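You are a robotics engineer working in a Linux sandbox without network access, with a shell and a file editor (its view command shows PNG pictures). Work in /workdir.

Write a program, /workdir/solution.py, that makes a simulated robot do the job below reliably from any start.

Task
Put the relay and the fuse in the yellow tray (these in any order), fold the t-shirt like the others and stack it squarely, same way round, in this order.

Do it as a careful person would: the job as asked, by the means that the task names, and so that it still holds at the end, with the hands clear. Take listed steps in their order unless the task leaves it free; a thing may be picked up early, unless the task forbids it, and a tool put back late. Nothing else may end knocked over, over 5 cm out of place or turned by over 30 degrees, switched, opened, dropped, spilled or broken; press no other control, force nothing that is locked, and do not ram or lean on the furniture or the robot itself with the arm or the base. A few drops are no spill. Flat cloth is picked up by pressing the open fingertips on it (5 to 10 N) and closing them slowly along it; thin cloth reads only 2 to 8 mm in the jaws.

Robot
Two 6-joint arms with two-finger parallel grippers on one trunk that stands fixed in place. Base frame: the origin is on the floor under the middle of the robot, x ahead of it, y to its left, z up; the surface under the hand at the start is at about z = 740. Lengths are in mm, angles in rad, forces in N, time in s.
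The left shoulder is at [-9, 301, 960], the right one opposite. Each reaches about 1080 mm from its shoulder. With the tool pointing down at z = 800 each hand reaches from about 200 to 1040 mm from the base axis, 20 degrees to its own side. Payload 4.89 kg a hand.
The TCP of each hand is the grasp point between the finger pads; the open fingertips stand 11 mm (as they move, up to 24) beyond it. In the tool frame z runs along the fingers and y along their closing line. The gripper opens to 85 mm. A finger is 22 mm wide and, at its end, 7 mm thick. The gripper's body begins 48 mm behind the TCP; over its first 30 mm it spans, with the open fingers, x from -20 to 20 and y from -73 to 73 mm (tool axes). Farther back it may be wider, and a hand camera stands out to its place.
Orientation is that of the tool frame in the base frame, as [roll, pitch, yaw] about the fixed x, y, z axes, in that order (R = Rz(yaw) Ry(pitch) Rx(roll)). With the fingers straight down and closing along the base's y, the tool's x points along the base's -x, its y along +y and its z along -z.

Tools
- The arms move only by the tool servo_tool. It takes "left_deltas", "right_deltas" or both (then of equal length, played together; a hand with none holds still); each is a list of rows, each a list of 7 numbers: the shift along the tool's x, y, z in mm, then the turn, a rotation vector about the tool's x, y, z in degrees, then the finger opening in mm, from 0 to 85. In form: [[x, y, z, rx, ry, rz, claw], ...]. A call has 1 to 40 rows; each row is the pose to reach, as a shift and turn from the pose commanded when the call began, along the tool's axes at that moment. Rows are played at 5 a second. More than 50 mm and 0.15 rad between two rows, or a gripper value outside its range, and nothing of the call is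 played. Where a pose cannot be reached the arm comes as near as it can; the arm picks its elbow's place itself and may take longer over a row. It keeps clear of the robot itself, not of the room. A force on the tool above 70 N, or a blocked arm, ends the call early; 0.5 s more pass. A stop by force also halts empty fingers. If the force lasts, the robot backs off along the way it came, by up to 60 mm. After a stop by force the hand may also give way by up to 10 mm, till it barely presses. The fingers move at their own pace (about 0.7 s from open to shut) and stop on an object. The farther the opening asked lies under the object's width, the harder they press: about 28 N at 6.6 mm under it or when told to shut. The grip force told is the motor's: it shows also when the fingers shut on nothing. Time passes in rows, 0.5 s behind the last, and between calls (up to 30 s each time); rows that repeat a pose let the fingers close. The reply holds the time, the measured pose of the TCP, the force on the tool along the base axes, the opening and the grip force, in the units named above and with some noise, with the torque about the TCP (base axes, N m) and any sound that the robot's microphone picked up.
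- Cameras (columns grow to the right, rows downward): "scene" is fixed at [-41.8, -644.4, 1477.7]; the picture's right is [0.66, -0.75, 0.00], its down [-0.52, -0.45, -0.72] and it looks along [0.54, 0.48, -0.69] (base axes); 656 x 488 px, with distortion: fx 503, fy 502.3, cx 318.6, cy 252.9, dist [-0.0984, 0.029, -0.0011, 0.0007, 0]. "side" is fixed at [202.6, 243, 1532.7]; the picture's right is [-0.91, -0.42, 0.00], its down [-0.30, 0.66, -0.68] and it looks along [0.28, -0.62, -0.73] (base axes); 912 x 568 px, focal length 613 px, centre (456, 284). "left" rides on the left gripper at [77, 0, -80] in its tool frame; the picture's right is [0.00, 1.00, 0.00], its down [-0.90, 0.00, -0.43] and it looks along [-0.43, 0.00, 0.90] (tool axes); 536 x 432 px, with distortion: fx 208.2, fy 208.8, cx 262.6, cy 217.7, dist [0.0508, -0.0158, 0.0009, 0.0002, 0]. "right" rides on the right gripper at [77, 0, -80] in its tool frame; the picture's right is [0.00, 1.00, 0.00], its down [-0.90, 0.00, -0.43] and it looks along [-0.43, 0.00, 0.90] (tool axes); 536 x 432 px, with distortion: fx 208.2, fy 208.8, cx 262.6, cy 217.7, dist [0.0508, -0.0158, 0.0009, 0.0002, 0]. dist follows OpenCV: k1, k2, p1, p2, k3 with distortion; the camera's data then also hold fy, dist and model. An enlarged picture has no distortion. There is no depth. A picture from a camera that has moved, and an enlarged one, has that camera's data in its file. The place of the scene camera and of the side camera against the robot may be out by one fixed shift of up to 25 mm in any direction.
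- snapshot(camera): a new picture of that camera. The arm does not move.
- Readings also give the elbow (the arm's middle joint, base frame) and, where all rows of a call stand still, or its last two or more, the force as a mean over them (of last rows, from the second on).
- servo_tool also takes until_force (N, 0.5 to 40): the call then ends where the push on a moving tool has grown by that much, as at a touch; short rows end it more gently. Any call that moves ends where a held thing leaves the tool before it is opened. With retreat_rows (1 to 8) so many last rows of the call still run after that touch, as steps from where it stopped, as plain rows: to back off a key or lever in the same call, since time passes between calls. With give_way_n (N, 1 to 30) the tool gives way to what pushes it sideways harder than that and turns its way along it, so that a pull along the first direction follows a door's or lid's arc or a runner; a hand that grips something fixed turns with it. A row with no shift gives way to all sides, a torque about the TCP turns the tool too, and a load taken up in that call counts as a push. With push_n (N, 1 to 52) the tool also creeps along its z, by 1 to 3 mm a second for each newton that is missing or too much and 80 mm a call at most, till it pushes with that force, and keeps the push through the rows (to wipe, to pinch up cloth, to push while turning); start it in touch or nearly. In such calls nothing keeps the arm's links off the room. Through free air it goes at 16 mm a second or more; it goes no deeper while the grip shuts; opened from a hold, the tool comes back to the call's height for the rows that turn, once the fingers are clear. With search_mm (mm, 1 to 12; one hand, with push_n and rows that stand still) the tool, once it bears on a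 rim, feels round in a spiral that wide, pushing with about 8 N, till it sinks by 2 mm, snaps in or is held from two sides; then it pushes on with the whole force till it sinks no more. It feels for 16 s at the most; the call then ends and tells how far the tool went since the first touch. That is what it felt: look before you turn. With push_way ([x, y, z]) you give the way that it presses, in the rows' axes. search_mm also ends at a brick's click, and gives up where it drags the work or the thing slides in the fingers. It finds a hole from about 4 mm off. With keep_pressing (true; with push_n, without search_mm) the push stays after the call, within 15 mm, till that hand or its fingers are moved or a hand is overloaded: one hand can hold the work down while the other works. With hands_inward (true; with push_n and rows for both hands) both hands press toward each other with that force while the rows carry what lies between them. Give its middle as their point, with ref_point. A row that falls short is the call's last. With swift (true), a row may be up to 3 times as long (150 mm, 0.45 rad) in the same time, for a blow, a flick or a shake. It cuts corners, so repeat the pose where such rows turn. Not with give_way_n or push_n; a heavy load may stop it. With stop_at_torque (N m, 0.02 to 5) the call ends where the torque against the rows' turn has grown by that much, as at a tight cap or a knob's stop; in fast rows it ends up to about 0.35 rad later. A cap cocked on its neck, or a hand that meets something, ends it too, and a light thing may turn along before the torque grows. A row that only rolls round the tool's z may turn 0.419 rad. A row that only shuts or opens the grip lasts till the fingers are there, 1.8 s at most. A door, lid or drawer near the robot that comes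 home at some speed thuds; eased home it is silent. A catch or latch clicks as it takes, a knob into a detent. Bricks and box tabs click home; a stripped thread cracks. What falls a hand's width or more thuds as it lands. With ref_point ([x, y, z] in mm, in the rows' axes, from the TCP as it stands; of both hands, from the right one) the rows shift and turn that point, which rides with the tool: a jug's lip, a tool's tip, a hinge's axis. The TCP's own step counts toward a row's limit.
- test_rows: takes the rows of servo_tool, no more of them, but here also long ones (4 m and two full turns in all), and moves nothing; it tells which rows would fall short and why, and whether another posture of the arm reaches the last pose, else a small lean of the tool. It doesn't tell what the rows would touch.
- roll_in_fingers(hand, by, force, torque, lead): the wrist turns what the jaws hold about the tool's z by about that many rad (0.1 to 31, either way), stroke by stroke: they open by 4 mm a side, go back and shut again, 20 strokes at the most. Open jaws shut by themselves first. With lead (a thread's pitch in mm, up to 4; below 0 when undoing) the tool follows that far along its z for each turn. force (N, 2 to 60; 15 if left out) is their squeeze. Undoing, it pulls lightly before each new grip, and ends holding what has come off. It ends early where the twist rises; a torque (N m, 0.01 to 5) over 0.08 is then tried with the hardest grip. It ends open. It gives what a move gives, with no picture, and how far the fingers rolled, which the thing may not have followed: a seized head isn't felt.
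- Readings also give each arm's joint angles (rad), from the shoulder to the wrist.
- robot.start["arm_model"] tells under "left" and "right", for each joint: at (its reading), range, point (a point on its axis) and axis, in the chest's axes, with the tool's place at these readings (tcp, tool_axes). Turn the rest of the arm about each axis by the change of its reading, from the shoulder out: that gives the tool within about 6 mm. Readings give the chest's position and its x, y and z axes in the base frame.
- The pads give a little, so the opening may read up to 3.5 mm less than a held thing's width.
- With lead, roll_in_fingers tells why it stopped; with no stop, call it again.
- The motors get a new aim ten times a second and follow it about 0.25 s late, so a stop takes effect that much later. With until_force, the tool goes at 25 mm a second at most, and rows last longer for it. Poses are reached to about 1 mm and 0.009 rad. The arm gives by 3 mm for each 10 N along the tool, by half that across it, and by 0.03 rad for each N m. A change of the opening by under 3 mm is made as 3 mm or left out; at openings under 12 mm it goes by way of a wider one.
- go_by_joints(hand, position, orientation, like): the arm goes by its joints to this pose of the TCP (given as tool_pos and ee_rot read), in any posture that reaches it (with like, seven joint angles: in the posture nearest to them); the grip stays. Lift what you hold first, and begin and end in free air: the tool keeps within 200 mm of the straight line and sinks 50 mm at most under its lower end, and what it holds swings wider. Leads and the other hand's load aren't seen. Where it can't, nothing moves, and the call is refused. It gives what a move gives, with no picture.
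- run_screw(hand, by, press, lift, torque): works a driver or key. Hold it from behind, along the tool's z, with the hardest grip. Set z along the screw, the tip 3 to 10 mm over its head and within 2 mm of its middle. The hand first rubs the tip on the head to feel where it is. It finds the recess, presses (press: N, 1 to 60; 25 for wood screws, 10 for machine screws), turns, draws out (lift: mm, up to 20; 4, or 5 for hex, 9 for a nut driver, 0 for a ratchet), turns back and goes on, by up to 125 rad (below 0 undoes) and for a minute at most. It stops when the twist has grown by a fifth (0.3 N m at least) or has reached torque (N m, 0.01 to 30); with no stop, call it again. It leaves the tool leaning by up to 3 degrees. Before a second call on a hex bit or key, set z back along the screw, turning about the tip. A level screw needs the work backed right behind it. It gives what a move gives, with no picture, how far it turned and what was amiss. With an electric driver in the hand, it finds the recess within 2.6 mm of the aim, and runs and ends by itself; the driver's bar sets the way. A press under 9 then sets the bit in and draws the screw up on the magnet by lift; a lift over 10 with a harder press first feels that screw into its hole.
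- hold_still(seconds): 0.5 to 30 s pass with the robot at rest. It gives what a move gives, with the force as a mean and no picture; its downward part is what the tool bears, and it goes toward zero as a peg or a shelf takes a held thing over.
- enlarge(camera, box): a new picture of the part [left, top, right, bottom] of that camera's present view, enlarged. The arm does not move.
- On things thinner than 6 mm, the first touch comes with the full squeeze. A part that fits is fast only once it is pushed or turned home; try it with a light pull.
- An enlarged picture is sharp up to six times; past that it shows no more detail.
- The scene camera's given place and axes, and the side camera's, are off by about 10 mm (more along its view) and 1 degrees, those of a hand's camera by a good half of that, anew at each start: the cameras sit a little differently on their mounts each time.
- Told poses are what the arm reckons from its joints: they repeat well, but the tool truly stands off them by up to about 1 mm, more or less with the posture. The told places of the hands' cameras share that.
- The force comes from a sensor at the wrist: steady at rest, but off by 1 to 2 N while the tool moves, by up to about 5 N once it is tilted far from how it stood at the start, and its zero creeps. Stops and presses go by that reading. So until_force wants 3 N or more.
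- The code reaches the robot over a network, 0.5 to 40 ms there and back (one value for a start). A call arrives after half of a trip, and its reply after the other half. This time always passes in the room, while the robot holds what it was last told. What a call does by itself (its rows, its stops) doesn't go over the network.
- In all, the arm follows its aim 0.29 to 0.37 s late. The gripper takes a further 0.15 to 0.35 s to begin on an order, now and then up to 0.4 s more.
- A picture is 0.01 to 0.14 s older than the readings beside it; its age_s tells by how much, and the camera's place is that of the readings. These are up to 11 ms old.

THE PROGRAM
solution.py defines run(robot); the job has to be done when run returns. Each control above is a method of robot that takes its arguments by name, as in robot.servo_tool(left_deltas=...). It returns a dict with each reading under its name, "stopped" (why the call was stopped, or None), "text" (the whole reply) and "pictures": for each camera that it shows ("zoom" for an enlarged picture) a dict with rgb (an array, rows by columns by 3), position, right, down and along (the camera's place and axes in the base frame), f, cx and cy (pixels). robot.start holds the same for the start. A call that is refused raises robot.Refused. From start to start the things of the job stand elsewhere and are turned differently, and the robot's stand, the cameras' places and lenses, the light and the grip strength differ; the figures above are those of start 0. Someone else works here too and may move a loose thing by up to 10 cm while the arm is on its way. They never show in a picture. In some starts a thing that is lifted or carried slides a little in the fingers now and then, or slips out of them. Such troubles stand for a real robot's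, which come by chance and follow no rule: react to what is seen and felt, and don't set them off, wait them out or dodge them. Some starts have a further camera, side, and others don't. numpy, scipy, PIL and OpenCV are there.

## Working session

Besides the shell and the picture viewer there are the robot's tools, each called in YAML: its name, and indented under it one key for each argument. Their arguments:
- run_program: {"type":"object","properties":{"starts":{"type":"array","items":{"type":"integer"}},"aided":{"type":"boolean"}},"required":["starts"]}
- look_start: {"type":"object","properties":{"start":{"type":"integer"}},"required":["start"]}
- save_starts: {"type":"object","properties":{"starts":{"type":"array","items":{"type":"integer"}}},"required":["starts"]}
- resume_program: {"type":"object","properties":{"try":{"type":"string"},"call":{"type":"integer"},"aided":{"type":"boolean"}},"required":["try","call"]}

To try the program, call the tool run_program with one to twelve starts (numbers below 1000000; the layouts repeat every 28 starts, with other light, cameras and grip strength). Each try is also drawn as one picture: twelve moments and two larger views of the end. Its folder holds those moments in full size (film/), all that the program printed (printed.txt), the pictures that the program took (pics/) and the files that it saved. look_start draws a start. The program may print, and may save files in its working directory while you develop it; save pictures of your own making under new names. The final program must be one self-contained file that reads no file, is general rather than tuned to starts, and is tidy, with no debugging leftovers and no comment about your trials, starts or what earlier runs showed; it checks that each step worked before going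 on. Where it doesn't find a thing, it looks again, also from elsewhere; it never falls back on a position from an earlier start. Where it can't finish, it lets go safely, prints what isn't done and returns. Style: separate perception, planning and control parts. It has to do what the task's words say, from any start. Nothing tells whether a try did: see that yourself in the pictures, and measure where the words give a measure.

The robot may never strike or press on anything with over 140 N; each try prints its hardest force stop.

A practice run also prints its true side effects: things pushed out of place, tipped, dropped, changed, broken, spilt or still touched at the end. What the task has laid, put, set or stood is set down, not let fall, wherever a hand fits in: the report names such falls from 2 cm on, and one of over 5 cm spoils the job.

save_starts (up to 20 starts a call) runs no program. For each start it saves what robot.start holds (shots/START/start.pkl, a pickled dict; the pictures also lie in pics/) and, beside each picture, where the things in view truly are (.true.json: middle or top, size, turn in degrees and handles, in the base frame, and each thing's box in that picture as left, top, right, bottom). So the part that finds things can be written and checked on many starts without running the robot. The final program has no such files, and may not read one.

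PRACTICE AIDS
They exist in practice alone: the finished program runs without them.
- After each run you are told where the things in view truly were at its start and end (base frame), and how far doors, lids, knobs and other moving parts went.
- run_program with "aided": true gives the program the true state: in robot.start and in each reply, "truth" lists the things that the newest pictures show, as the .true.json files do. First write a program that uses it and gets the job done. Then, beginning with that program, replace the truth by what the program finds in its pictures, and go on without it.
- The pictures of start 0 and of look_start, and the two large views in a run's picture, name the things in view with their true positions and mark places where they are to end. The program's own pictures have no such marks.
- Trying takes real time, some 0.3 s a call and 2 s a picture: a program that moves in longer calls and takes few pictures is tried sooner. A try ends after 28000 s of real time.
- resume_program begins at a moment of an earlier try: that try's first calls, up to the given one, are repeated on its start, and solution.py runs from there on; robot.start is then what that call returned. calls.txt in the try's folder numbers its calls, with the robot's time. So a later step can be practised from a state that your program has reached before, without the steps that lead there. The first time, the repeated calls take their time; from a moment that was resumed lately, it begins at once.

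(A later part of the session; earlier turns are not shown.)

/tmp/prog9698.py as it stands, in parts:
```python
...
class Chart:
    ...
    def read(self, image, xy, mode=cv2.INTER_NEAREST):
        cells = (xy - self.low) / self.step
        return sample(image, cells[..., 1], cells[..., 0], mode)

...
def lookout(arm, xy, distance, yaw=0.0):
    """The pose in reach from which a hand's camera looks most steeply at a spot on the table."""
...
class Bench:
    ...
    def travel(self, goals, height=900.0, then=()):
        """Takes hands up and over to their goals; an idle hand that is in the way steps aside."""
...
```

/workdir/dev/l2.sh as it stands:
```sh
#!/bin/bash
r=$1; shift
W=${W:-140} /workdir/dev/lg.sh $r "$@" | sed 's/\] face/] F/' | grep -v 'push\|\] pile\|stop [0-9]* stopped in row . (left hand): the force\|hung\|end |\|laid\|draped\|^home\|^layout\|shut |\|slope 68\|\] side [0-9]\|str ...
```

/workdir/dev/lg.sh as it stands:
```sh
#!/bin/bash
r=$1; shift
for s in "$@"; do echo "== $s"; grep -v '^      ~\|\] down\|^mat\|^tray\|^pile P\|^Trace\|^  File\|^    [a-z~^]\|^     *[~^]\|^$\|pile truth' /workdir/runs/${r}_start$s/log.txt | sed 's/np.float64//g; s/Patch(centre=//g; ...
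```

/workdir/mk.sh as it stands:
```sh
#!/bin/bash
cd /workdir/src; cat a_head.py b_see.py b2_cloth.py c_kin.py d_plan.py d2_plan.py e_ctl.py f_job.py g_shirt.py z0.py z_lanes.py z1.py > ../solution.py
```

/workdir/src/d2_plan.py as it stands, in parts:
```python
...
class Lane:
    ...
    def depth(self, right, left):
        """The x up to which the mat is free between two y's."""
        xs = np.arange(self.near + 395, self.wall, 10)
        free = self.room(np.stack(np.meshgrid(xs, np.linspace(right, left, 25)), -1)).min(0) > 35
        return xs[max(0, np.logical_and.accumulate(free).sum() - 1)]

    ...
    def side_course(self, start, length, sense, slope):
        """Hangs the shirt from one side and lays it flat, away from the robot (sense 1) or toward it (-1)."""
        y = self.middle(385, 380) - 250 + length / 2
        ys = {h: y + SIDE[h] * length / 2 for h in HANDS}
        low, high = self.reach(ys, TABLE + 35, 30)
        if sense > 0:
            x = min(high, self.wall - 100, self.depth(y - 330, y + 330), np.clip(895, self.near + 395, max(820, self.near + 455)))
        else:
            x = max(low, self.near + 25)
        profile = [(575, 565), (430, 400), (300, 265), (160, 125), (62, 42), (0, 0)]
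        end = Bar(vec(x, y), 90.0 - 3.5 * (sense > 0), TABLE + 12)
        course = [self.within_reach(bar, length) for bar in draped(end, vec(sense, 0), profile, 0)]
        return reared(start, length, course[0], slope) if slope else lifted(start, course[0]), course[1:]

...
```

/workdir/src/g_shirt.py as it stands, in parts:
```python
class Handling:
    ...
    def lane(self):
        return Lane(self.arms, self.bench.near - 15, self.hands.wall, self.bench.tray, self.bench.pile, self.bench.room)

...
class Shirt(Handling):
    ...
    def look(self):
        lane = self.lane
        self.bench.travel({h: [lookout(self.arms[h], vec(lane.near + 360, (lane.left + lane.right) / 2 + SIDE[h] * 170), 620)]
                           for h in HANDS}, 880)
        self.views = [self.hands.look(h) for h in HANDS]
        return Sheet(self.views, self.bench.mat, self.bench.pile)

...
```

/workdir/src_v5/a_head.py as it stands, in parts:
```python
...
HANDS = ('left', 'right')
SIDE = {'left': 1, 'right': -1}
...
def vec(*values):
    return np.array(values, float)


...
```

View /workdir/view/a.jpg

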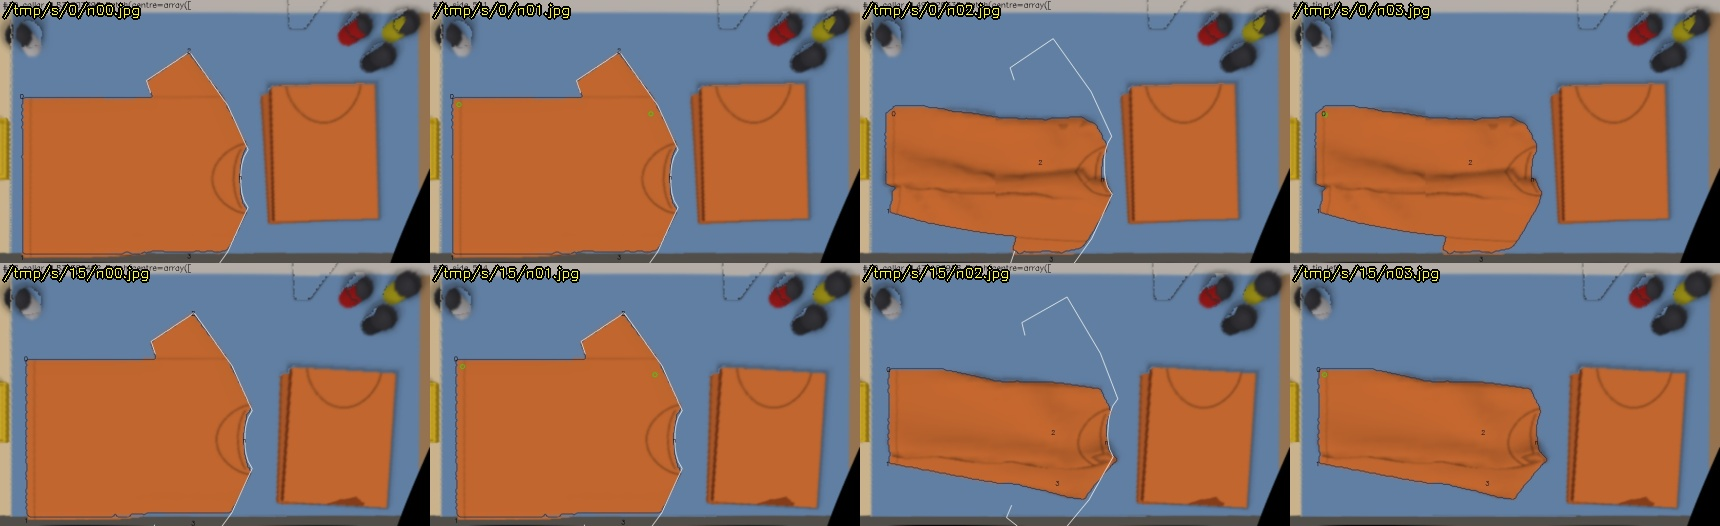

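```bash
cd /workdir; sed -i 's/self.bench.tray, self.bench.pile, self.bench.room)/self.bench.tray, self.bench.pile, self.bench.floor)/' src/g_shirt.py; ./mk.sh; time python3 sim/run.py solution.py 0,15,6,3 aided=1 Lg=24 film=3 init=flat 2>&1 | cut -c1-420; for k in 0 15 6 3; do echo == $k; grep -h "slope\|] tuck \|] stack \|strain\|TROUBLE\|TRAY\|Error\|SHIRT\|WHY\|laid\|tucked\|flat?" /tmp/s/$k/log.txt | cut -c1-190; done; grep WHY /tmp/s/10/log.txt
```

```text
0: {ok: False, home: [-3.0, 5.0, 1.0], edges: [-16.0, -2.0, 57.0, -17.0], top: 53, fill: 0.88, front: True, neck: [147.0, 19.0], tray: [True, True], tray_off: [-0.0, 0.0, -0.0], t: 179, awake: 172, clear: 64} real 105 [(45.8, cloth on reel), (54.8, cloth on reel)] 
15: {ok: False, home: [-1.0, 2.0, -1.0], edges: [-4.0, -8.0, 30.0, 14.0], top: 71, fill: 0.91, front: True, neck: [159.0, -19.0], tray: [True, True], tray_off: [-0.0, -0.0, -360.0], t: 161, awake: 104, clear: 39} real 72 [(40.8, cloth on reel), (46.6, cloth on reel)] 
6: {ok: False, home: [-4.0, 8.0, 1.0], edges: [-16.0, -1.0, 38.0, 7.0], top: 61, fill: 0.89, front: True, neck: [149.0, -6.0], tray: [True, True], tray_off: [-1.0, 0.0, 0.0], t: 180, awake: 123, clear: 69} real 85 [(39.8, cloth on reel), (52.5, cloth on reel)] 
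3: {ok: False, home: [0.0, 0.0, 0.0], edges: [-57.0, 147.0, 719.0, -647.0], top: 17, fill: 0.0, front: True, neck: [-95.0, 535.0], tray: [True, True], tray_off: [-0.0, -0.0, 360.0], t: 79, awake: 79, clear: 46} real 47 [(74.4, cloth on tray), (77.4, cloth on tray)] 
== 0
[#26 t=25.8 real=14] strain 19 |
[#31 t=30.1 real=17] slope 68 room 45 |
[#38 t=45.9 real=23] laid | L 797 -9 776 -91 0 0 F-1,-2,0 g8.0 R 763 -569 776 -91 0 0 F-0,0,-0 g8.0
[#43 t=49.8 real=24] flat? 0.0 [661.5 660.  657. ] [237.5 236. ] [-197.  -219.5] crease 0.000 |
[#43 t=49.8 real=25] tuck 54 {'short': 0} {'right': ([ 379.8, -288.7,  763.6,   -0.6,   -6. ,    0.1,   44. ]), 'left': ([ 765.5, -284. ,  765.3,  -61.3,   13.4,  -24.6,   44. ])} |
[#49 t=62.3 real=30] laid | L 752 15 779 -62 0 -20 F-1,-1,1 g12.0 R 377 15 779 -2 0 -20 F1,-0,-0 g8.0
[#52 t=66.9 real=33] tucked 0.73 Patch(centre=([ 602.2, -323.2]), angle=(91.59710820592281), length=0, width=0) [357.  358.5 354. ] crease 0.000 |
[#66 t=105.3 real=61] strain 48 |
[#68 t=109.5 real=63] tucked 0.71 Patch(centre=([ 598.5, -323.4]), angle=(91.00837093565636), length=0, width=0) [355.5 355.5 354. ] crease 0.000 |
[#68 t=109.5 real=63] stack 26 {'right': ([ 456.9, -229.9,  762.5,   91. ,   -0. ,    0. ,   44. ]), 'left': ([452.7,   6.6, 762.5, -89. ,   0. ,  -0. ,  44. ])} |
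[#75 t=125.0 real=71] laid | L 447 -446 828 -70 9 -12 F1,-2,-0 g16.0 R 524 -674 827 110 23 2 F-0,2,-0 g16.0
[#79 t=129.2 real=73] TROUBLE cloth sticks out of the stack |
SHIRT the shirt is not folded and stacked neatly
[#93 t=163.0 real=96] strain 12 |
== 15
[#29 t=25.9 real=11] slope 68 room 45 |
[#35 t=40.5 real=17] laid | L 752 132 776 -91 0 0 F0,-1,1 g8.0 R 718 -431 776 -91 0 0 F-0,1,-0 g8.0
[#40 t=44.4 real=19] flat? 0.0 [661.5 661.5 664.5] [237.5 234.5] [-198.5 -209. ] crease 0.000 |
[#40 t=44.4 real=19] tuck 30 {'short': 0} {'right': ([ 342.4, -161. ,  762.5,    0.2,    0. ,    0. ,   44. ]), 'left': ([ 730.4, -159.9,  762.5,    0.2,    0. ,    0. ,   44. ])} |
[#46 t=56.3 real=24] laid | L 730 146 779 0 0 -20 F-1,-0,0 g16.0 R 342 146 779 0 0 -20 F0,-0,0 g8.0
[#49 t=64.2 real=27] tucked 0.75 Patch(centre=([ 559.3, -195. ]), angle=(91.47497764399384), length=0, width=0) [351. 351. 348.] crease 0.000 |
[#63 t=99.7 real=36] strain 5 |
[#65 t=102.9 real=36] tucked 0.72 Patch(centre=([ 559.8, -194.5]), angle=(91.66049086477213), length=0, width=0) [351.  354.  346.5] crease 0.000 |
[#65 t=102.9 real=36] stack 43 {'right': ([ 417.1, -102.6,  762.5,  -88.3,    0. ,   -0. ,   44. ]), 'left': ([410.4, 129.3, 762.5, -88.3,   0. ,  -0. ,  44. ])} |
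[#72 t=118.2 real=43] laid | L 461 -307 827 -73 19 9 F-0,0,0 g16.0 R 526 -529 826 -73 29 9 F0,1,-0 g16.0
[#76 t=122.3 real=45] TROUBLE cloth sticks out of the stack |
SHIRT the shirt is not folded and stacked neatly
[#86 t=146.3 real=63] strain 5 |
== 6
[#29 t=25.2 real=14] slope 68 room 58 |
[#35 t=40.1 real=21] laid | L 757 231 776 -91 0 0 F-0,-1,1 g8.0 R 723 -327 776 -91 0 0 F-0,1,-0 g8.0
[#40 t=43.9 real=22] flat? 0.0 [660.  655.5 652.5] [237.5 234.5] [-204.5 -204.5] crease 0.000 |
[#40 t=43.9 real=22] tuck 31 {'short': 0} {'left': ([336.2, -46.6, 762.5,   0.1,   0. ,   0. ,  44. ]), 'right': ([736.2, -46.2, 762.5, 180.1,  -0. ,  -0. ,  44. ])} |
[#47 t=57.9 real=28] laid | L 344 259 778 0 -18 -18 F0,-0,0 g8.0 R 727 253 778 180 22 -3 F-1,-0,0 g16.0
[#50 t=61.7 real=30] tucked 0.76 Patch(centre=([551.7, -88.6]), angle=(90.68581139947028), length=0, width=0) [346.5 351.  358.5] crease 0.000 |
[#64 t=99.9 real=39] strain 0 |
[#66 t=104.1 real=40] tucked 0.76 Patch(centre=([551.7, -88.5]), angle=(90.74710827371257), length=0, width=0) [346.5 349.5 358.5] crease 0.000 |
[#66 t=104.1 real=40] stack 55 {'right': ([410.4,   5.6, 762.5,  90.7,  -0. ,   0. ,  44. ]), 'left': ([407.5, 233.1, 762.5, -89.3,   0. ,  -0. ,  44. ])} |
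[#73 t=119.0 real=47] laid | L 435 -217 826 -93 30 -1 F-0,-0,-0 g16.0 R 433 -449 829 87 6 9 F-0,1,0 g16.0
[#77 t=122.8 real=49] TROUBLE cloth sticks out of the stack |
SHIRT the shirt is not folded and stacked neatly
[#95 t=165.4 real=77] strain 13 |
== 3
[#29 t=25.4 real=15] slope 68 room -22 |
[#29 t=25.4 real=15] slope 50 room 50 |
[#35 t=40.3 real=22] laid | L 981 201 775 11 12 -1 F-2,-1,1 g8.0 R 954 -320 776 -33 0 0 F-2,1,0 g8.0
[#40 t=43.7 real=24] flat? 0.0 [657. 657. 660.] [153.5 165.5] [-225.5 -233. ] crease 0.000 |
[#40 t=43.7 real=25] tuck 22 {'short': 60} {'left': ([623.1, -49.1, 762.5,  -2.8,   0. ,  -0. ,  44. ]), 'right': ([885.3, -61.8, 762.5,  -2.8,   0. ,  -0. ,  44. ])} |
[#46 t=56.8 real=32] laid | L 622 191 779 0 0 -20 F0,-0,0 g8.0 R 873 176 776 0 29 17 F-0,-1,1 g8.0
[#49 t=61.3 real=35] tucked 0.64 Patch(centre=([ 749.3, -148.7]), angle=(90.9103537830173), length=0, width=0) [316.5 345.  346.5] crease 0.000 |
[#49 t=61.3 real=35] TROUBLE the hem is not tucked under squarely |
    sheet, frame, _ = self.sight_tucked(self.tuck_hem(*self.unfold(sheet)))
  File "/tmp/prog9778.py", line 1821, in sight_tucked
    raise Trouble('the hem is not tucked under squarely')
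<run_path>.Trouble: the hem is not tucked under squarely
SHIRT the shirt is not folded and stacked neatly
[#51 t=63.3 real=37] strain 0 |
WHY [('left', np.float64(8.0), [421.0, -298.0, 1166.0, 0.0, 28.0, 0.0, 85.0], 'low', np.float64(281.0), 'wall', np.float64(347.0)), ('right', np.float64(52.0), [657.0, -638.0, 1262.0, 0.0, 0.0, 0.0, 85.0], 'low', np.float64(380.0), 'wall', np.float64(404.0))] -5.0 [[421.0, -298.0, 1166.0, 0.0, 28.0, 0.0, 85.0], [657.0, -638.0, 1262.0, 0.0, 0.0, 0.0, 85.0]]
real	2m38.081s
user	4m57.529s
sys	0m7.588s
```

```bash
cd /workdir; python3 - <<'E'
def sub(f,a,b):
    s=open('src/'+f).read(); assert a in s,(f,a); open('src/'+f,'w').write(s.replace(a,b,1))
sub('d2_plan.py',"self.depth(y - 330, y + 330), np.clip","self.depth(y - 330, y + 330) - 20, np.clip")
sub('g_shirt.py','''        self.bench.travel({h: [lookout(self.arms[h], vec(lane.near + 360, (lane.left + lane.right) / 2 + SIDE[h] * 170), 620)]
                           for h in HANDS}, 880)
''','''        y = (lane.left + lane.right) / 2
        apart = 170 + 0.5 * max(0, abs(y) - 250)
        self.bench.travel({h: [lookout(self.arms[h], vec(lane.near + 360, y + SIDE[h] * apart), 620)] for h in HANDS}, 880)
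''')
E
./mk.sh; time python3 sim/run.py solution.py 10,11 aided=1 Lg=24 film=3 init=flat 2>&1 | cut -c1-420; for k in 10 11; do echo == $k; grep -h "slope\|] tuck \|] stack \|strain\|TROUBLE\|TRAY\|Error\|SHIRT\|WHY\|laid\|tucked\|flat?\|berth" /tmp/s/$k/log.txt | cut -c1-290; done;  python3 sim/run.py solution.py 0,9 aided=1 Lg=32 film=3 init=heap 2>&1 | cut -c1-520; for k in 0 9; do echo == $k; grep -h "TROUBLE\|TRAY\|Error\|SHIRT\|WHY\|collar\|berth" /tmp/s/$k/log.txt | cut -c1-200; done
```

```text
10: {ok: False, home: [-1.0, -11.0, 2.0], edges: [-1.0, 137.0, 344.0, -334.0], top: 46, fill: 0.56, front: True, neck: [-54.0, 224.0], tray: [True, True], tray_off: [0.0, -0.0, 0.0], t: 77, awake: 59, clear: 52} real 35 [(72.1, cloth on tray)] 
11: {ok: False, home: [0.0, 0.0, 0.0], edges: [165.0, 65.0, 765.0, -367.0], top: -18, fill: 0.19, front: True, neck: [-23.0, 251.0], tray: [True, True], tray_off: [-3.0, 156.0, 0.0], t: 32, awake: 32, clear: 140} real 17 [] 
== 10
[#11 t=6.4 real=4] berth Patch(centre=([685., -30.]), angle=0.0, length=173.2989959716797, width=132.57931518554688) |
[#30 t=34.1 real=20] strain 2 |
[#35 t=39.1 real=23] slope 68 room 32 |
[#41 t=54.2 real=28] laid | L 835 -170 775 -71 17 -10 F-1,-1,-0 g8.0 R 808 -724 776 -91 0 0 F-1,0,0 g8.0
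[#46 t=58.0 real=29] flat? 0.0 [658.5 658.5 657. ] [237.5 239. ] [-219.5 -234.5] crease 0.000 |
[#46 t=58.0 real=30] tuck -31 {'short': 0} {'left': ([ 422.3, -446.7,  764.8,  -19.8,   15.1,   -5.4,   44. ]), 'right': ([ 772.6, -449.7,  762.5,   -0.2,    0. ,   -0. ,   44. ])} |
[#46 t=58.0 real=30] TROUBLE the arms have no room to tuck the hem under |
    sheet, frame, _ = self.sight_tucked(self.tuck_hem(*self.unfold(sheet)))
SHIRT the shirt is not folded and stacked neatly
[#48 t=61.2 real=31] strain 18 |
== 11
[#11 t=6.5 real=4] berth Patch(centre=([780., -40.]), angle=0.0, length=176.84866333007812, width=133.5959930419922) |
[#29 t=25.9 real=13] slope 68 room -inf |
[#29 t=25.9 real=13] slope 50 room -inf |
[#29 t=25.9 real=13] slope 0 room -inf |
0: {ok: False, home: [0.0, 0.0, 0.0], edges: [-54.0, 139.0, 649.0, -349.0], top: 35, fill: 0.17, front: True, neck: [-319.0, 249.0], tray: [True, True], tray_off: [-0.0, 0.0, -0.0], t: 269, awake: 264, clear: 72} real 118 [(68.3, cloth on tray), (91.1, cloth on wall), (264.3, cloth on tray), (267.3, cloth on tray)] 
9: {ok: False, home: [9.0, 4.0, 1.0], edges: [22.0, 4.0, 33.0, -9.0], top: 33, fill: 0.91, front: True, neck: [182.0, -16.0], tray: [True, True], tray_off: [2.0, 2.0, 0.0], t: 351, awake: 280, clear: 35} real 148 [(108.9, cloth on wall), (168.7, cloth on wall), (174.8, cloth on tray), (181.7, cloth on tray)] 
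== 0
[#39 t=37.9 real=18] berth Patch(centre=([540., 115.]), angle=0.0, length=172.4744415283203, width=132.27572631835938) |
[#57 t=59.8 real=28] collar 0.46 94275 Patch(centre=([ 284.5, -511.7]), angle=(-46.11939180250777), length=0, width=0) |
[#80 t=101.4 real=45] collar 0.50 138528 Patch(centre=([ 481.3, -248.4]), angle=(-154.31550702815775), length=0, width=0) |
[#97 t=130.7 real=56] collar 0.48 193482 Patch(centre=([ 523.9, -525.3]), angle=(143.0258719617683), length=0, width=0) |
[#113 t=160.4 real=69] collar 0.49 200709 Patch(centre=([ 571.6, -467.3]), angle=(150.7564749860565), length=0, width=0) |
[#130 t=188.8 real=81] collar 0.52 146034 Patch(centre=([ 474.9, -434.3]), angle=(138.4366268102035), length=0, width=0) |
[#147 t=217.5 real=93] collar 0.47 138879 Patch(centre=([ 472.7, -446. ]), angle=(154.94322608815105), length=0, width=0) |
[#167 t=251.5 real=109] TROUBLE the shirt does not come open |
SHIRT the shirt is not folded and stacked neatly
== 9
[#39 t=38.4 real=19] berth Patch(centre=([750., 420.]), angle=0.0, length=173.61085510253906, width=132.99191284179688) |
[#52 t=55.9 real=24] collar 0.40 106596 Patch(centre=([ 709.8, -363.2]), angle=(68.13875699547961), length=0, width=0) |
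[#72 t=89.1 real=36] collar 0.45 212085 Patch(centre=([ 865.2, -313.8]), angle=(119.10477948933635), length=0, width=0) |
[#89 t=119.3 real=49] collar 0.44 140598 Patch(centre=([ 722.7, -348.4]), angle=(131.49958471823982), length=0, width=0) |
[#107 t=149.9 real=61] collar 0.44 195039 Patch(centre=([ 865.4, -232.5]), angle=(148.87762211045418), length=0, width=0) |
[#124 t=179.4 real=72] collar 0.50 269910 Patch(centre=([ 841. , -296.5]), angle=(127.84064516299654), length=0, width=0) |
[#135 t=197.6 real=80] collar 0.53 246816 Patch(centre=([ 695.7, -408.6]), angle=(84.23565687420434), length=0, width=0) |
[#146 t=216.4 real=87] collar 0.49 239283 Patch(centre=([ 696.5, -375.9]), angle=(83.65870214624205), length=0, width=0) |
[#184 t=301.0 real=115] TROUBLE cloth sticks out of the stack |
SHIRT the shirt is not folded and stacked neatly
real	0m35.289s
user	0m50.908s
sys	0m0.941s
```

run_program:
  starts: [0,9,7,20,21,4]
  aided: true

```text
start 0: the program ran to its end; ended at 521 s after 327 calls; force stops 0; side effects: ts tray was pushed out of place; picture: runs/020_start0/film.png
truly, at the start (base frame, mm): relay middle [383.0, -77.0, 758.0], turned -53.0 degrees; yellow tray top [540.0, -45.0, 744.0], turned -90.0 degrees; fuse middle [370.0, -205.0, 765.0], turned -26.0 degrees; orange t-shirt middle [533.0, -529.0, 785.0], its own corners (two of the hem, then the upper outer ends) [[536.0, -517.0, 795.0], [447.0, -535.0, 741.0], [512.0, -513.0, 741.0], [527.0, -654.0, 741.0]], the middle of its top edge [526.0, -567.0, 744.0], 13% lying open; yellow tray middle [540.0, -45.0, 755.0], turned -90.0 degrees; black plug middle [465.0, 193.0, 746.0], turned -90.0 degrees; wire reel middle [850.0, -15.0, 763.0], turned -90.0 degrees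; blue plug middle [425.0, 205.0, 746.0], turned -90.0 degrees; link knob middle [582.0, 330.0, 830.0], turned to -45.0 degrees (shut -45.0, open 45.0); brown plug middle [385.0, 205.0, 746.0], turned -90.0 degrees; green plug middle [345.0, 193.0, 746.0], turned -90.0 degrees
truly, at the end (base frame, mm): relay middle [744.0, 128.0, 762.0], turned 0.0 degrees; yellow tray top [706.0, 127.0, 744.0], turned -90.0 degrees; fuse middle [671.0, 128.0, 769.0], turned 27.0 degrees; orange t-shirt middle [394.0, -272.0, 747.0], its own corners (two of the hem, then the upper outer ends) [[612.0, -249.0, 742.0], [364.0, 40.0, 745.0], [625.0, -93.0, 747.0], [309.0, -633.0, 757.0]], the middle of its top edge [520.0, -447.0, 742.0], 54% lying open; grey plug middle [305.0, 181.0, 746.0], turned -90.0 degrees; green plug middle [345.0, 193.0, 746.0], turned -90.0 degrees; brown plug middle [385.0, 205.0, 746.0], turned -88.0 degrees; blue plug middle [425.0, 205.0, 746.0], turned -90.0 degrees; black plug middle [465.0, 193.0, 746.0], turned -92.0 degrees; folded orange t-shirt middle [553.0, -871.0, 769.0], turned -95.0 degrees; folded orange t-shirt middle [564.0, -877.0, 749.0], turned -96.0 degrees; link knob middle [582.0, 330.0, 830.0], turned to -45.0 degrees (shut -45.0, open 45.0); yellow tray middle [706.0, 127.0, 755.0], turned -90.0 degrees
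truly, parts that move: link knob turns from -45 (shut) to 45 (open) degrees: -45 at the start, -45 to -45 on the way, -45 at the end
Trying again: the relay is not in the fingers.
The shirt needs another try: the shirt is not to be seen.
The shirt needs another try: the shirt is not to be seen.

start 9: the program ran to its end; ended at 495 s after 321 calls; force stops 0; side effects: ts tray was pushed out of place; ts shirt is still touched; picture: runs/020_start9/film.png
truly, at the start (base frame, mm): relay middle [662.0, -80.0, 758.0], turned 82.0 degrees; yellow tray top [745.0, 166.0, 744.0], turned 6.0 degrees; fuse middle [596.0, 100.0, 765.0], turned 51.0 degrees; orange t-shirt middle [826.0, -227.0, 785.0], its own corners (two of the hem, then the upper outer ends) [[824.0, -215.0, 795.0], [748.0, -264.0, 741.0], [800.0, -220.0, 741.0], [866.0, -346.0, 741.0]], the middle of its top edge [834.0, -265.0, 744.0], 13% lying open; yellow tray middle [745.0, 166.0, 755.0], turned 6.0 degrees; grey plug middle [605.0, 481.0, 746.0], turned -90.0 degrees; green plug middle [645.0, 493.0, 746.0], turned -90.0 degrees; brown plug middle [685.0, 505.0, 746.0], turned -90.0 degrees
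truly, at the end (base frame, mm): relay middle [909.0, 415.0, 762.0], turned 180.0 degrees; yellow tray top [871.0, 416.0, 744.0], turned 90.0 degrees; fuse middle [835.0, 413.0, 769.0], turned 69.0 degrees; orange t-shirt middle [990.0, -130.0, 1204.0], its own corners (two of the hem, then the upper outer ends) [[1022.0, -33.0, 1023.0], [1012.0, 240.0, 1311.0], [992.0, -201.0, 1064.0], [957.0, -396.0, 1201.0]], the middle of its top edge [1005.0, -351.0, 1246.0], 18% lying open
truly, parts that move: link knob turns from -45 (shut) to 45 (open) degrees: -45 at the start, -45 to -45 on the way, -45 at the end
The shirt needs another try: a move was cut short: out of reach.

start 7: the program ran to its end; ended at 538 s after 332 calls; force stops 1, the hardest at 70 N; side effects: ts tray was pushed out of place; ts shirt is still touched; picture: runs/020_start7/film.png
truly, at the start (base frame, mm): relay middle [476.0, 233.0, 758.0], turned -109.0 degrees; yellow tray top [690.0, 205.0, 744.0], turned -90.0 degrees; fuse middle [518.0, -92.0, 765.0], turned -135.0 degrees; orange t-shirt middle [754.0, -235.0, 785.0], its own corners (two of the hem, then the upper outer ends) [[756.0, -223.0, 795.0], [669.0, -249.0, 741.0], [731.0, -221.0, 741.0], [760.0, -360.0, 741.0]], the middle of its top edge [751.0, -273.0, 744.0], 13% lying open; yellow tray middle [690.0, 205.0, 755.0], turned -90.0 degrees; folded orange t-shirt middle [667.0, -635.0, 769.0], turned -91.0 degrees; folded orange t-shirt middle [684.0, -633.0, 749.0], turned -94.0 degrees
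truly, at the end (base frame, mm): relay middle [909.0, 380.0, 762.0], turned 179.0 degrees; yellow tray top [871.0, 381.0, 744.0], turned -90.0 degrees; fuse middle [837.0, 377.0, 769.0], turned -99.0 degrees; orange t-shirt middle [541.0, -126.0, 866.0], its own corners (two of the hem, then the upper outer ends) [[553.0, 172.0, 752.0], [543.0, -81.0, 748.0], [608.0, -221.0, 1166.0], [527.0, -59.0, 745.0]], the middle of its top edge [573.0, -232.0, 914.0], 17% lying open; grey plug middle [455.0, 431.0, 746.0], turned -90.0 degrees; green plug middle [495.0, 443.0, 746.0], turned -90.0 degrees; black plug middle [615.0, 443.0, 746.0], turned -90.0 degrees; brown plug middle [535.0, 455.0, 746.0], turned -90.0 degrees; blue plug middle [575.0, 455.0, 746.0], turned -90.0 degrees; yellow tray middle [871.0, 381.0, 755.0], turned -90.0 degrees
truly, parts that move: link knob turns from -45 (shut) to 45 (open) degrees: -45 at the start, -45 to -45 on the way, -45 at the end
The shirt needs another try: no end of the shirt lies free.
The shirt needs another try: a move was cut short: stopped in row 8 (left hand): the held thing left the tool; the commanded pose is now the measured one.
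The shirt needs another try: a move was cut short: stopped in row 10 (right hand): the force on the tool passed its limit at 70 N (the readings are from after the stop); the commanded pose is now the measured one.

start 20: the program ran to its end; ended at 499 s after 321 calls; force stops 0; side effects: none; picture: runs/020_start20/film.png
truly, at the start (base frame, mm): relay middle [368.0, 305.0, 758.0], turned 129.0 degrees; yellow tray top [490.0, 205.0, 744.0], turned -90.0 degrees; fuse middle [331.0, 95.0, 765.0], turned 166.0 degrees; orange t-shirt middle [530.0, -185.0, 785.0], its own corners (two of the hem, then the upper outer ends) [[530.0, -173.0, 795.0], [447.0, -210.0, 741.0], [505.0, -175.0, 741.0], [552.0, -309.0, 741.0]], the middle of its top edge [532.0, -224.0, 744.0], 13% lying open; yellow tray middle [490.0, 205.0, 755.0], turned -90.0 degrees; link knob middle [532.0, 580.0, 830.0], turned to -45.0 degrees (shut -45.0, open 45.0); wire reel middle [800.0, 235.0, 763.0], turned -90.0 degrees; black plug middle [415.0, 443.0, 746.0], turned -90.0 degrees; blue plug middle [375.0, 455.0, 746.0], turned -90.0 degrees
truly, at the end (base frame, mm): relay middle [535.0, 209.0, 762.0], turned 6.0 degrees; yellow tray top [502.0, 206.0, 744.0], turned -84.0 degrees; fuse middle [462.0, 202.0, 769.0], turned 123.0 degrees; orange t-shirt middle [464.0, -724.0, 791.0], its own corners (two of the hem, then the upper outer ends) [[605.0, -678.0, 781.0], [594.0, -765.0, 787.0], [488.0, -682.0, 789.0], [528.0, -784.0, 780.0]], the middle of its top edge [640.0, -717.0, 781.0], 28% lying open; yellow tray middle [502.0, 206.0, 755.0], turned -84.0 degrees; black plug middle [415.0, 443.0, 746.0], turned -90.0 degrees; wire reel middle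 [800.0, 235.0, 763.0], turned -90.0 degrees; blue plug middle [375.0, 455.0, 746.0], turned -90.0 degrees; folded orange t-shirt middle [467.0, -722.0, 769.0], turned -86.0 degrees; brown plug middle [335.0, 455.0, 746.0], turned -90.0 degrees; green plug middle [295.0, 443.0, 746.0], turned -90.0 degrees; folded orange t-shirt middle [477.0, -717.0, 749.0], turned -86.0 degrees; grey plug middle [255.0, 431.0, 746.0], turned -90.0 degrees
truly, parts that move: link knob turns from -45 (shut) to 45 (open) degrees: -45 at the start, -45 to -45 on the way, -45 at the end

start 21: the program ran to its end; ended at 470 s after 321 calls; force stops 1, the hardest at 70 N; side effects: ts tray was pushed out of place; ts shirt is still touched; picture: runs/020_start21/film.png
truly, at the start (base frame, mm): relay middle [732.0, 38.0, 758.0], turned 92.0 degrees; yellow tray top [790.0, 205.0, 744.0], turned -90.0 degrees; fuse middle [668.0, 19.0, 765.0], turned -101.0 degrees; orange t-shirt middle [849.0, -161.0, 785.0], its own corners (two of the hem, then the upper outer ends) [[852.0, -150.0, 795.0], [762.0, -157.0, 741.0], [829.0, -143.0, 741.0], [828.0, -285.0, 741.0]], the middle of its top edge [838.0, -198.0, 744.0], 13% lying open; grey plug middle [555.0, 431.0, 746.0], turned -90.0 degrees; green plug middle [595.0, 443.0, 746.0], turned -90.0 degrees; brown plug middle [635.0, 455.0, 746.0], turned -90.0 degrees; yellow tray middle [790.0, 205.0, 755.0], turned -90.0 degrees; blue plug middle [675.0, 455.0, 746.0], turned -90.0 degrees
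truly, at the end (base frame, mm): relay middle [865.0, 364.0, 762.0], turned 91.0 degrees; yellow tray top [826.0, 367.0, 744.0], turned -90.0 degrees; fuse middle [792.0, 365.0, 769.0], turned -81.0 degrees; orange t-shirt middle [315.0, -91.0, 1120.0], its own corners (two of the hem, then the upper outer ends) [[364.0, 236.0, 1318.0], [330.0, 237.0, 1013.0], [311.0, -244.0, 795.0], [335.0, -278.0, 1182.0]], the middle of its top edge [285.0, -371.0, 1155.0], 15% lying open
truly, parts that move: link knob turns from -45 (shut) to 45 (open) degrees: -45 at the start, -45 to -45 on the way, -45 at the end
The shirt needs another try: a move was cut short: out of reach.
The shirt needs another try: a move was cut short: stopped in row 10 (right hand): the held thing left the tool; the commanded pose is now the measured one.
The shirt needs another try: a move was cut short: stopped in row 3 (left hand): the force on the tool passed its limit at 70 N (the readings are from after the stop); the commanded pose is now the measured one.
The shirt needs another try: a move was cut short: stopped in row 8 (right hand): the held thing left the tool; the commanded pose is now the measured one.

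start 4: the program ran to its end; ended at 542 s after 331 calls; force stops 0; side effects: ts tray was pushed out of place; ts shirt is still touched; picture: runs/020_start4/film.png
truly, at the start (base frame, mm): relay middle [396.0, 43.0, 758.0], turned -90.0 degrees; yellow tray top [481.0, 185.0, 744.0], turned 95.0 degrees; fuse middle [353.0, -103.0, 765.0], turned 104.0 degrees; orange t-shirt middle [611.0, -171.0, 785.0], its own corners (two of the hem, then the upper outer ends) [[606.0, -160.0, 795.0], [546.0, -228.0, 741.0], [584.0, -171.0, 741.0], [682.0, -275.0, 741.0]], the middle of its top edge [629.0, -206.0, 744.0], 13% lying open; yellow tray middle [481.0, 185.0, 755.0], turned 95.0 degrees
truly, at the end (base frame, mm): relay middle [800.0, 382.0, 762.0], turned 0.0 degrees; yellow tray top [763.0, 382.0, 744.0], turned 90.0 degrees; fuse middle [723.0, 382.0, 769.0], turned 153.0 degrees; orange t-shirt middle [484.0, -119.0, 749.0], its own corners (two of the hem, then the upper outer ends) [[361.0, 258.0, 745.0], [704.0, 75.0, 742.0], [506.0, -359.0, 752.0], [724.0, -106.0, 746.0]], the middle of its top edge [475.0, -373.0, 760.0], 54% lying open; grey plug middle [355.0, 431.0, 746.0], turned -90.0 degrees; green plug middle [395.0, 443.0, 746.0], turned -90.0 degrees; brown plug middle [435.0, 455.0, 746.0], turned -90.0 degrees; blue plug middle [475.0, 455.0, 746.0], turned -90.0 degrees; black plug middle [515.0, 443.0, 746.0], turned -90.0 degrees; folded orange t-shirt middle [583.0, -715.0, 749.0], turned -99.0 degrees; folded orange t-shirt middle [574.0, -708.0, 769.0], turned -99.0 degrees; yellow tray middle [763.0, 382.0, 755.0], turned 90.0 degrees; link knob middle [632.0, 580.0, 830.0], turned to -45.0 degrees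 (shut -45.0, open 45.0)
truly, parts that move: link knob turns from -45 (shut) to 45 (open) degrees: -45 at the start, -45 to -45 on the way, -45 at the end
The shirt needs another try: cloth sticks out of the stack.
```

```bash
cd /workdir; W=150 dev/l2.sh 020 20 4 0 | grep -v "^ *~\|tray held\|tray set"
```

```text
== 20
 stop 22 stopped in row 2 (right hand): the force on the tool changed by as much as was asked; the commanded pose now lies on the row's line, as far a
 stop 36 stopped in row 8 (right hand): the force on the tool changed by as much as was asked; the commanded pose now lies on the row's line, as far a
[#40 t=46.7 r71] parts done |
[#45 t=52.4 r80] berth ([540., 375.]), 0.0 |
[#55 t=66.7 r103] tray ([541.8, 375.7]), -0.3 |
[#60 t=72.3 r114] collar 0.34 45864 ([ 518.9, -324.6]), (76.1) |
[#93 t=122.6 r817] collar 0.52 132084 ([ 470.1, -312.7]), (140.2) |
[#94 t=122.6 r818] F True 0.0486 |
 truth face True
[#94 t=122.6 r818] side None |
[#94 t=122.6 r818] anew 0.52 140 corner 0.67 [639.3 63.8] |
[#94 t=122.6 r818] tip right |
[#115 t=157.4 r1232] collar 0.67 211788 ([652. , 126.8]), (-145.6) |
[#115 t=157.4 r1233] anew 0.67 -146 corner 0.63 [ 722.8 -274.4] |
[#115 t=157.4 r1233] tip right |
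 stop 129 stopped in row 13 (right hand): the force on the tool changed by as much as was asked; the commanded pose now lies on the row's line, as far
[#136 t=188.7 r1585] collar 0.41 129681 ([430.7, 221.7]), (-131.1) |
[#136 t=188.7 r1585] anew 0.41 -131 corner 0.77 [609.9 51.2] |
[#136 t=188.7 r1585] tip left |
[#157 t=222.3 r1998] collar 0.38 220572 ([436.1, 248.4]), (-107.9) |
[#157 t=222.3 r1998] anew 0.38 -108 corner 0.84 [708.7 152.5] |
[#157 t=222.3 r1998] tip left |
[#178 t=253.6 r2381] collar 0.50 193725 ([ 664.3, -229. ]), (145.6) |
[#179 t=253.6 r2382] F False 0.0265 |
 truth face True
[#193 t=276.0 r2579] collar 0.48 285957 ([ 513.5, -399. ]), (89.6) |
[#193 t=276.0 r2580] anew 0.50 107 corner 0.47 [630.2 264.9] |
[#193 t=276.0 r2580] tip right |
[#214 t=308.8 r2902] collar 0.68 208971 ([ 585.2, -327.3]), (128.4) |
[#215 t=308.8 r2903] F False 0.0081 |
 truth face False
[#229 t=330.1 r3104] collar 0.53 278721 ([ 443.5, -390.2]), (92.8) |
[#230 t=330.1 r3105] F True 0.0409 |
 truth face True
[#244 t=351.5 r3352] collar 0.70 302715 ([ 540.5, -407.5]), (91.4) |
[#245 t=351.5 r3353] F True 0.0467 |
 truth face True
[#245 t=351.5 r3353] flat? 0.5 [673.5 675. 666. ] [234.5 237.5] [-210.5 -233. ] crease 0.029 |
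[#258 t=374.8 r3630] tucked 0.68 ([520.8, -98.6]), (88.8) [360. 360. 360.] crease 0.033 |
[#278 t=425.6 r3731] tucked 0.68 ([521.1, -98.4]), (88.8) [360. 360. 360.] crease 0.036 |
[#294 t=447.1 r4079] stacked [-8.8 0.3 -1.5 0.7] neck 0.042 crease 0.080 0.002 |
[#294 t=447.1 r4079] SUCCESS |
[#320 t=499.3 r4361] tray ([503.7, 205.1]), 5.6 |
[#321 t=499.3 r4362] done |
== 4
[#34 t=42.4 r65] parts done |
[#39 t=46.7 r72] berth ([760., 380.]), 0.0 |
[#49 t=63.5 r97] tray ([759.4, 380.7]), 0.4 |
[#54 t=68.4 r107] collar 0.36 43767 ([ 653.2, -301.7]), (100.1) |
[#89 t=126.1 r932] collar 0.44 118233 ([432.8, 224.2]), (-125.6) |
[#89 t=126.1 r932] anew 0.44 -126 corner 0.83 [691.4 25. ] |
[#89 t=126.1 r932] tip left |
[#109 t=160.4 r1310] collar 0.59 196308 ([ 514.4, -399.1]), (119.4) |
[#110 t=160.4 r1311] F False 0.0153 |
 truth face False
[#127 t=185.3 r1550] collar 0.58 296739 ([ 464.2, -402.3]), (87.0) |
[#128 t=185.3 r1551] F True 0.0443 |
 truth face True
[#142 t=207.0 r1760] collar 0.70 310239 ([ 624.1, -404.8]), (90.9) |
[#143 t=207.0 r1761] F True 0.0487 |
 truth face True
[#143 t=207.0 r1761] flat? 0.5 [678. 678. 679.5] [231.5 228.5] [-219.5 -237.5] crease 0.000 |
[#156 t=231.1 r2008] tucked 0.69 ([607.1, -92.1]), (88.1) [358.5 360. 364.5] crease 0.055 |
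[#172 t=274.1 r2082] tucked 0.67 ([608. , -90.9]), (88.3) [360. 361.5 361.5] crease 0.043 |
[#188 t=299.3 r2418] stacked [-16.9 -4.8 60.6 -4.6] neck 0.038 crease 0.075 0.010 |
[#189 t=299.3 r2419] TROUBLE cloth sticks out of the stack |
[#218 t=358.0 r2799] collar 0.45 43884 ([435.7, 43.7]), (27.4) |
[#253 t=412.6 r3677] collar 0.48 175878 ([ 446.6, -355.2]), (120.0) |
[#253 t=412.6 r3677] anew 0.48 120 corner 0.43 [645.2 154. ] |
[#253 t=412.6 r3677] tip right |
[#274 t=446.3 r4041] collar 0.40 199683 ([430.3, 248.5]), (-107.6) |
[#274 t=446.3 r4041] anew 0.40 -108 corner 0.86 [764.9 76.6] |
[#274 t=446.3 r4041] tip left |
[#295 t=479.6 r4393] collar 0.40 220050 ([498.3, 239.6]), (-113.3) |
[#295 t=479.6 r4393] anew 0.40 -113 corner 0.82 [741.3 140. ] |
[#295 t=479.6 r4393] tip left |
[#315 t=512.5 r4679] collar 0.46 216927 ([723. , -90.5]), (157.6) |
[#315 t=512.5 r4679] anew 0.46 158 corner 0.87 [794.3 94.7] |
[#315 t=512.5 r4679] tip left |
ABORT
== 0
[#49 t=54.0 r82] parts done |
[#54 t=58.0 r90] berth ([705., 125.]), 0.0 |
[#64 t=74.1 r116] tray ([703.8, 128.2]), 0.1 |
[#69 t=78.9 r127] collar 0.36 45819 ([ 460.2, -652.3]), (72.6) |
[#99 t=131.8 r788] collar 0.68 201195 ([ 614.5, -134.8]), (-142.6) |
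[#99 t=131.8 r788] anew 0.68 -143 corner 0.64 [ 703.9 -535.3] |
[#99 t=131.8 r788] tip right |
 stop 113 stopped in row 13 (right hand): the force on the tool changed by as much as was asked; the commanded pose now lies on the row's line, as far
[#120 t=167.7 r1209] collar 0.48 175086 ([ 381.8, -571. ]), (137.7) |
[#120 t=167.7 r1210] anew 0.48 138 corner 0.54 [ 660. -279.9] |
[#120 t=167.7 r1210] tip right |
[#141 t=203.0 r1600] collar 0.44 122103 ([326.9, 46.8]), (-102.5) |
[#141 t=203.0 r1600] anew 0.44 -103 corner 0.64 [568.8 24.3] |
[#141 t=203.0 r1600] tip right |
[#162 t=237.3 r2170] collar 0.63 206802 ([ 596.6, -555.8]), (133.2) |
[#163 t=237.3 r2171] F True 0.0458 |
 truth face True
[#177 t=261.3 r2450] collar 0.65 294030 ([ 570. , -650.4]), (91.9) |
[#178 t=261.3 r2451] F True 0.0456 |
 truth face True
[#178 t=261.3 r2451] flat? 0.0 [678. 664.5 651. ] [237.5 225.5] [-203. -236.] crease 0.021 |
[#190 t=282.1 r2623] tucked 0.67 ([ 559.6, -339.8]), (90.6) [364.5 363. 361.5] crease 0.011 |
[#202 t=314.2 r2679] tucked 0.67 ([ 562.7, -340. ]), (90.9) [364.5 363. 361.5] crease 0.016 |
[#218 t=337.3 r2945] stacked [-10.7 11.4 -2.3 2.8] neck 0.043 crease 0.074 0.013 |
[#218 t=337.3 r2945] SUCCESS |
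[#248 t=392.4 r3346] collar 0.34 45261 ([ 524.9, -324.3]), (152.1) |
[#255 t=405.5 r3596] TROUBLE the shirt is not to be seen | L 460 76 1100 -45 0 -25 F-0,1,-0 g6.9
unfold(sheet)))
[#261 t=414.1 r3729] collar 0.32 40959 ([585.1, -82.5]), (-134.6) |
[#268 t=426.1 r3859] TROUBLE the shirt is not to be seen | L 460 76 1100 -43 0 -25 F1,0,0 g3.2
unfold(sheet)))
[#274 t=435.0 r3996] collar 0.29 45810 ([355.8, -79.6]), (-62.8) |
[#310 t=489.8 r4622] collar 0.53 151740 ([447.9, 21.5]), (-125.8) |
[#310 t=489.8 r4622] anew 0.53 -126 corner 0.65 [ 654.1 -326.6] |
[#310 t=489.8 r4622] tip right |
 stop 323 stopped in row 13 (left hand): the force on the tool changed by as much as was asked; the commanded pose now lies on the row's line, as far 
ABORT
```

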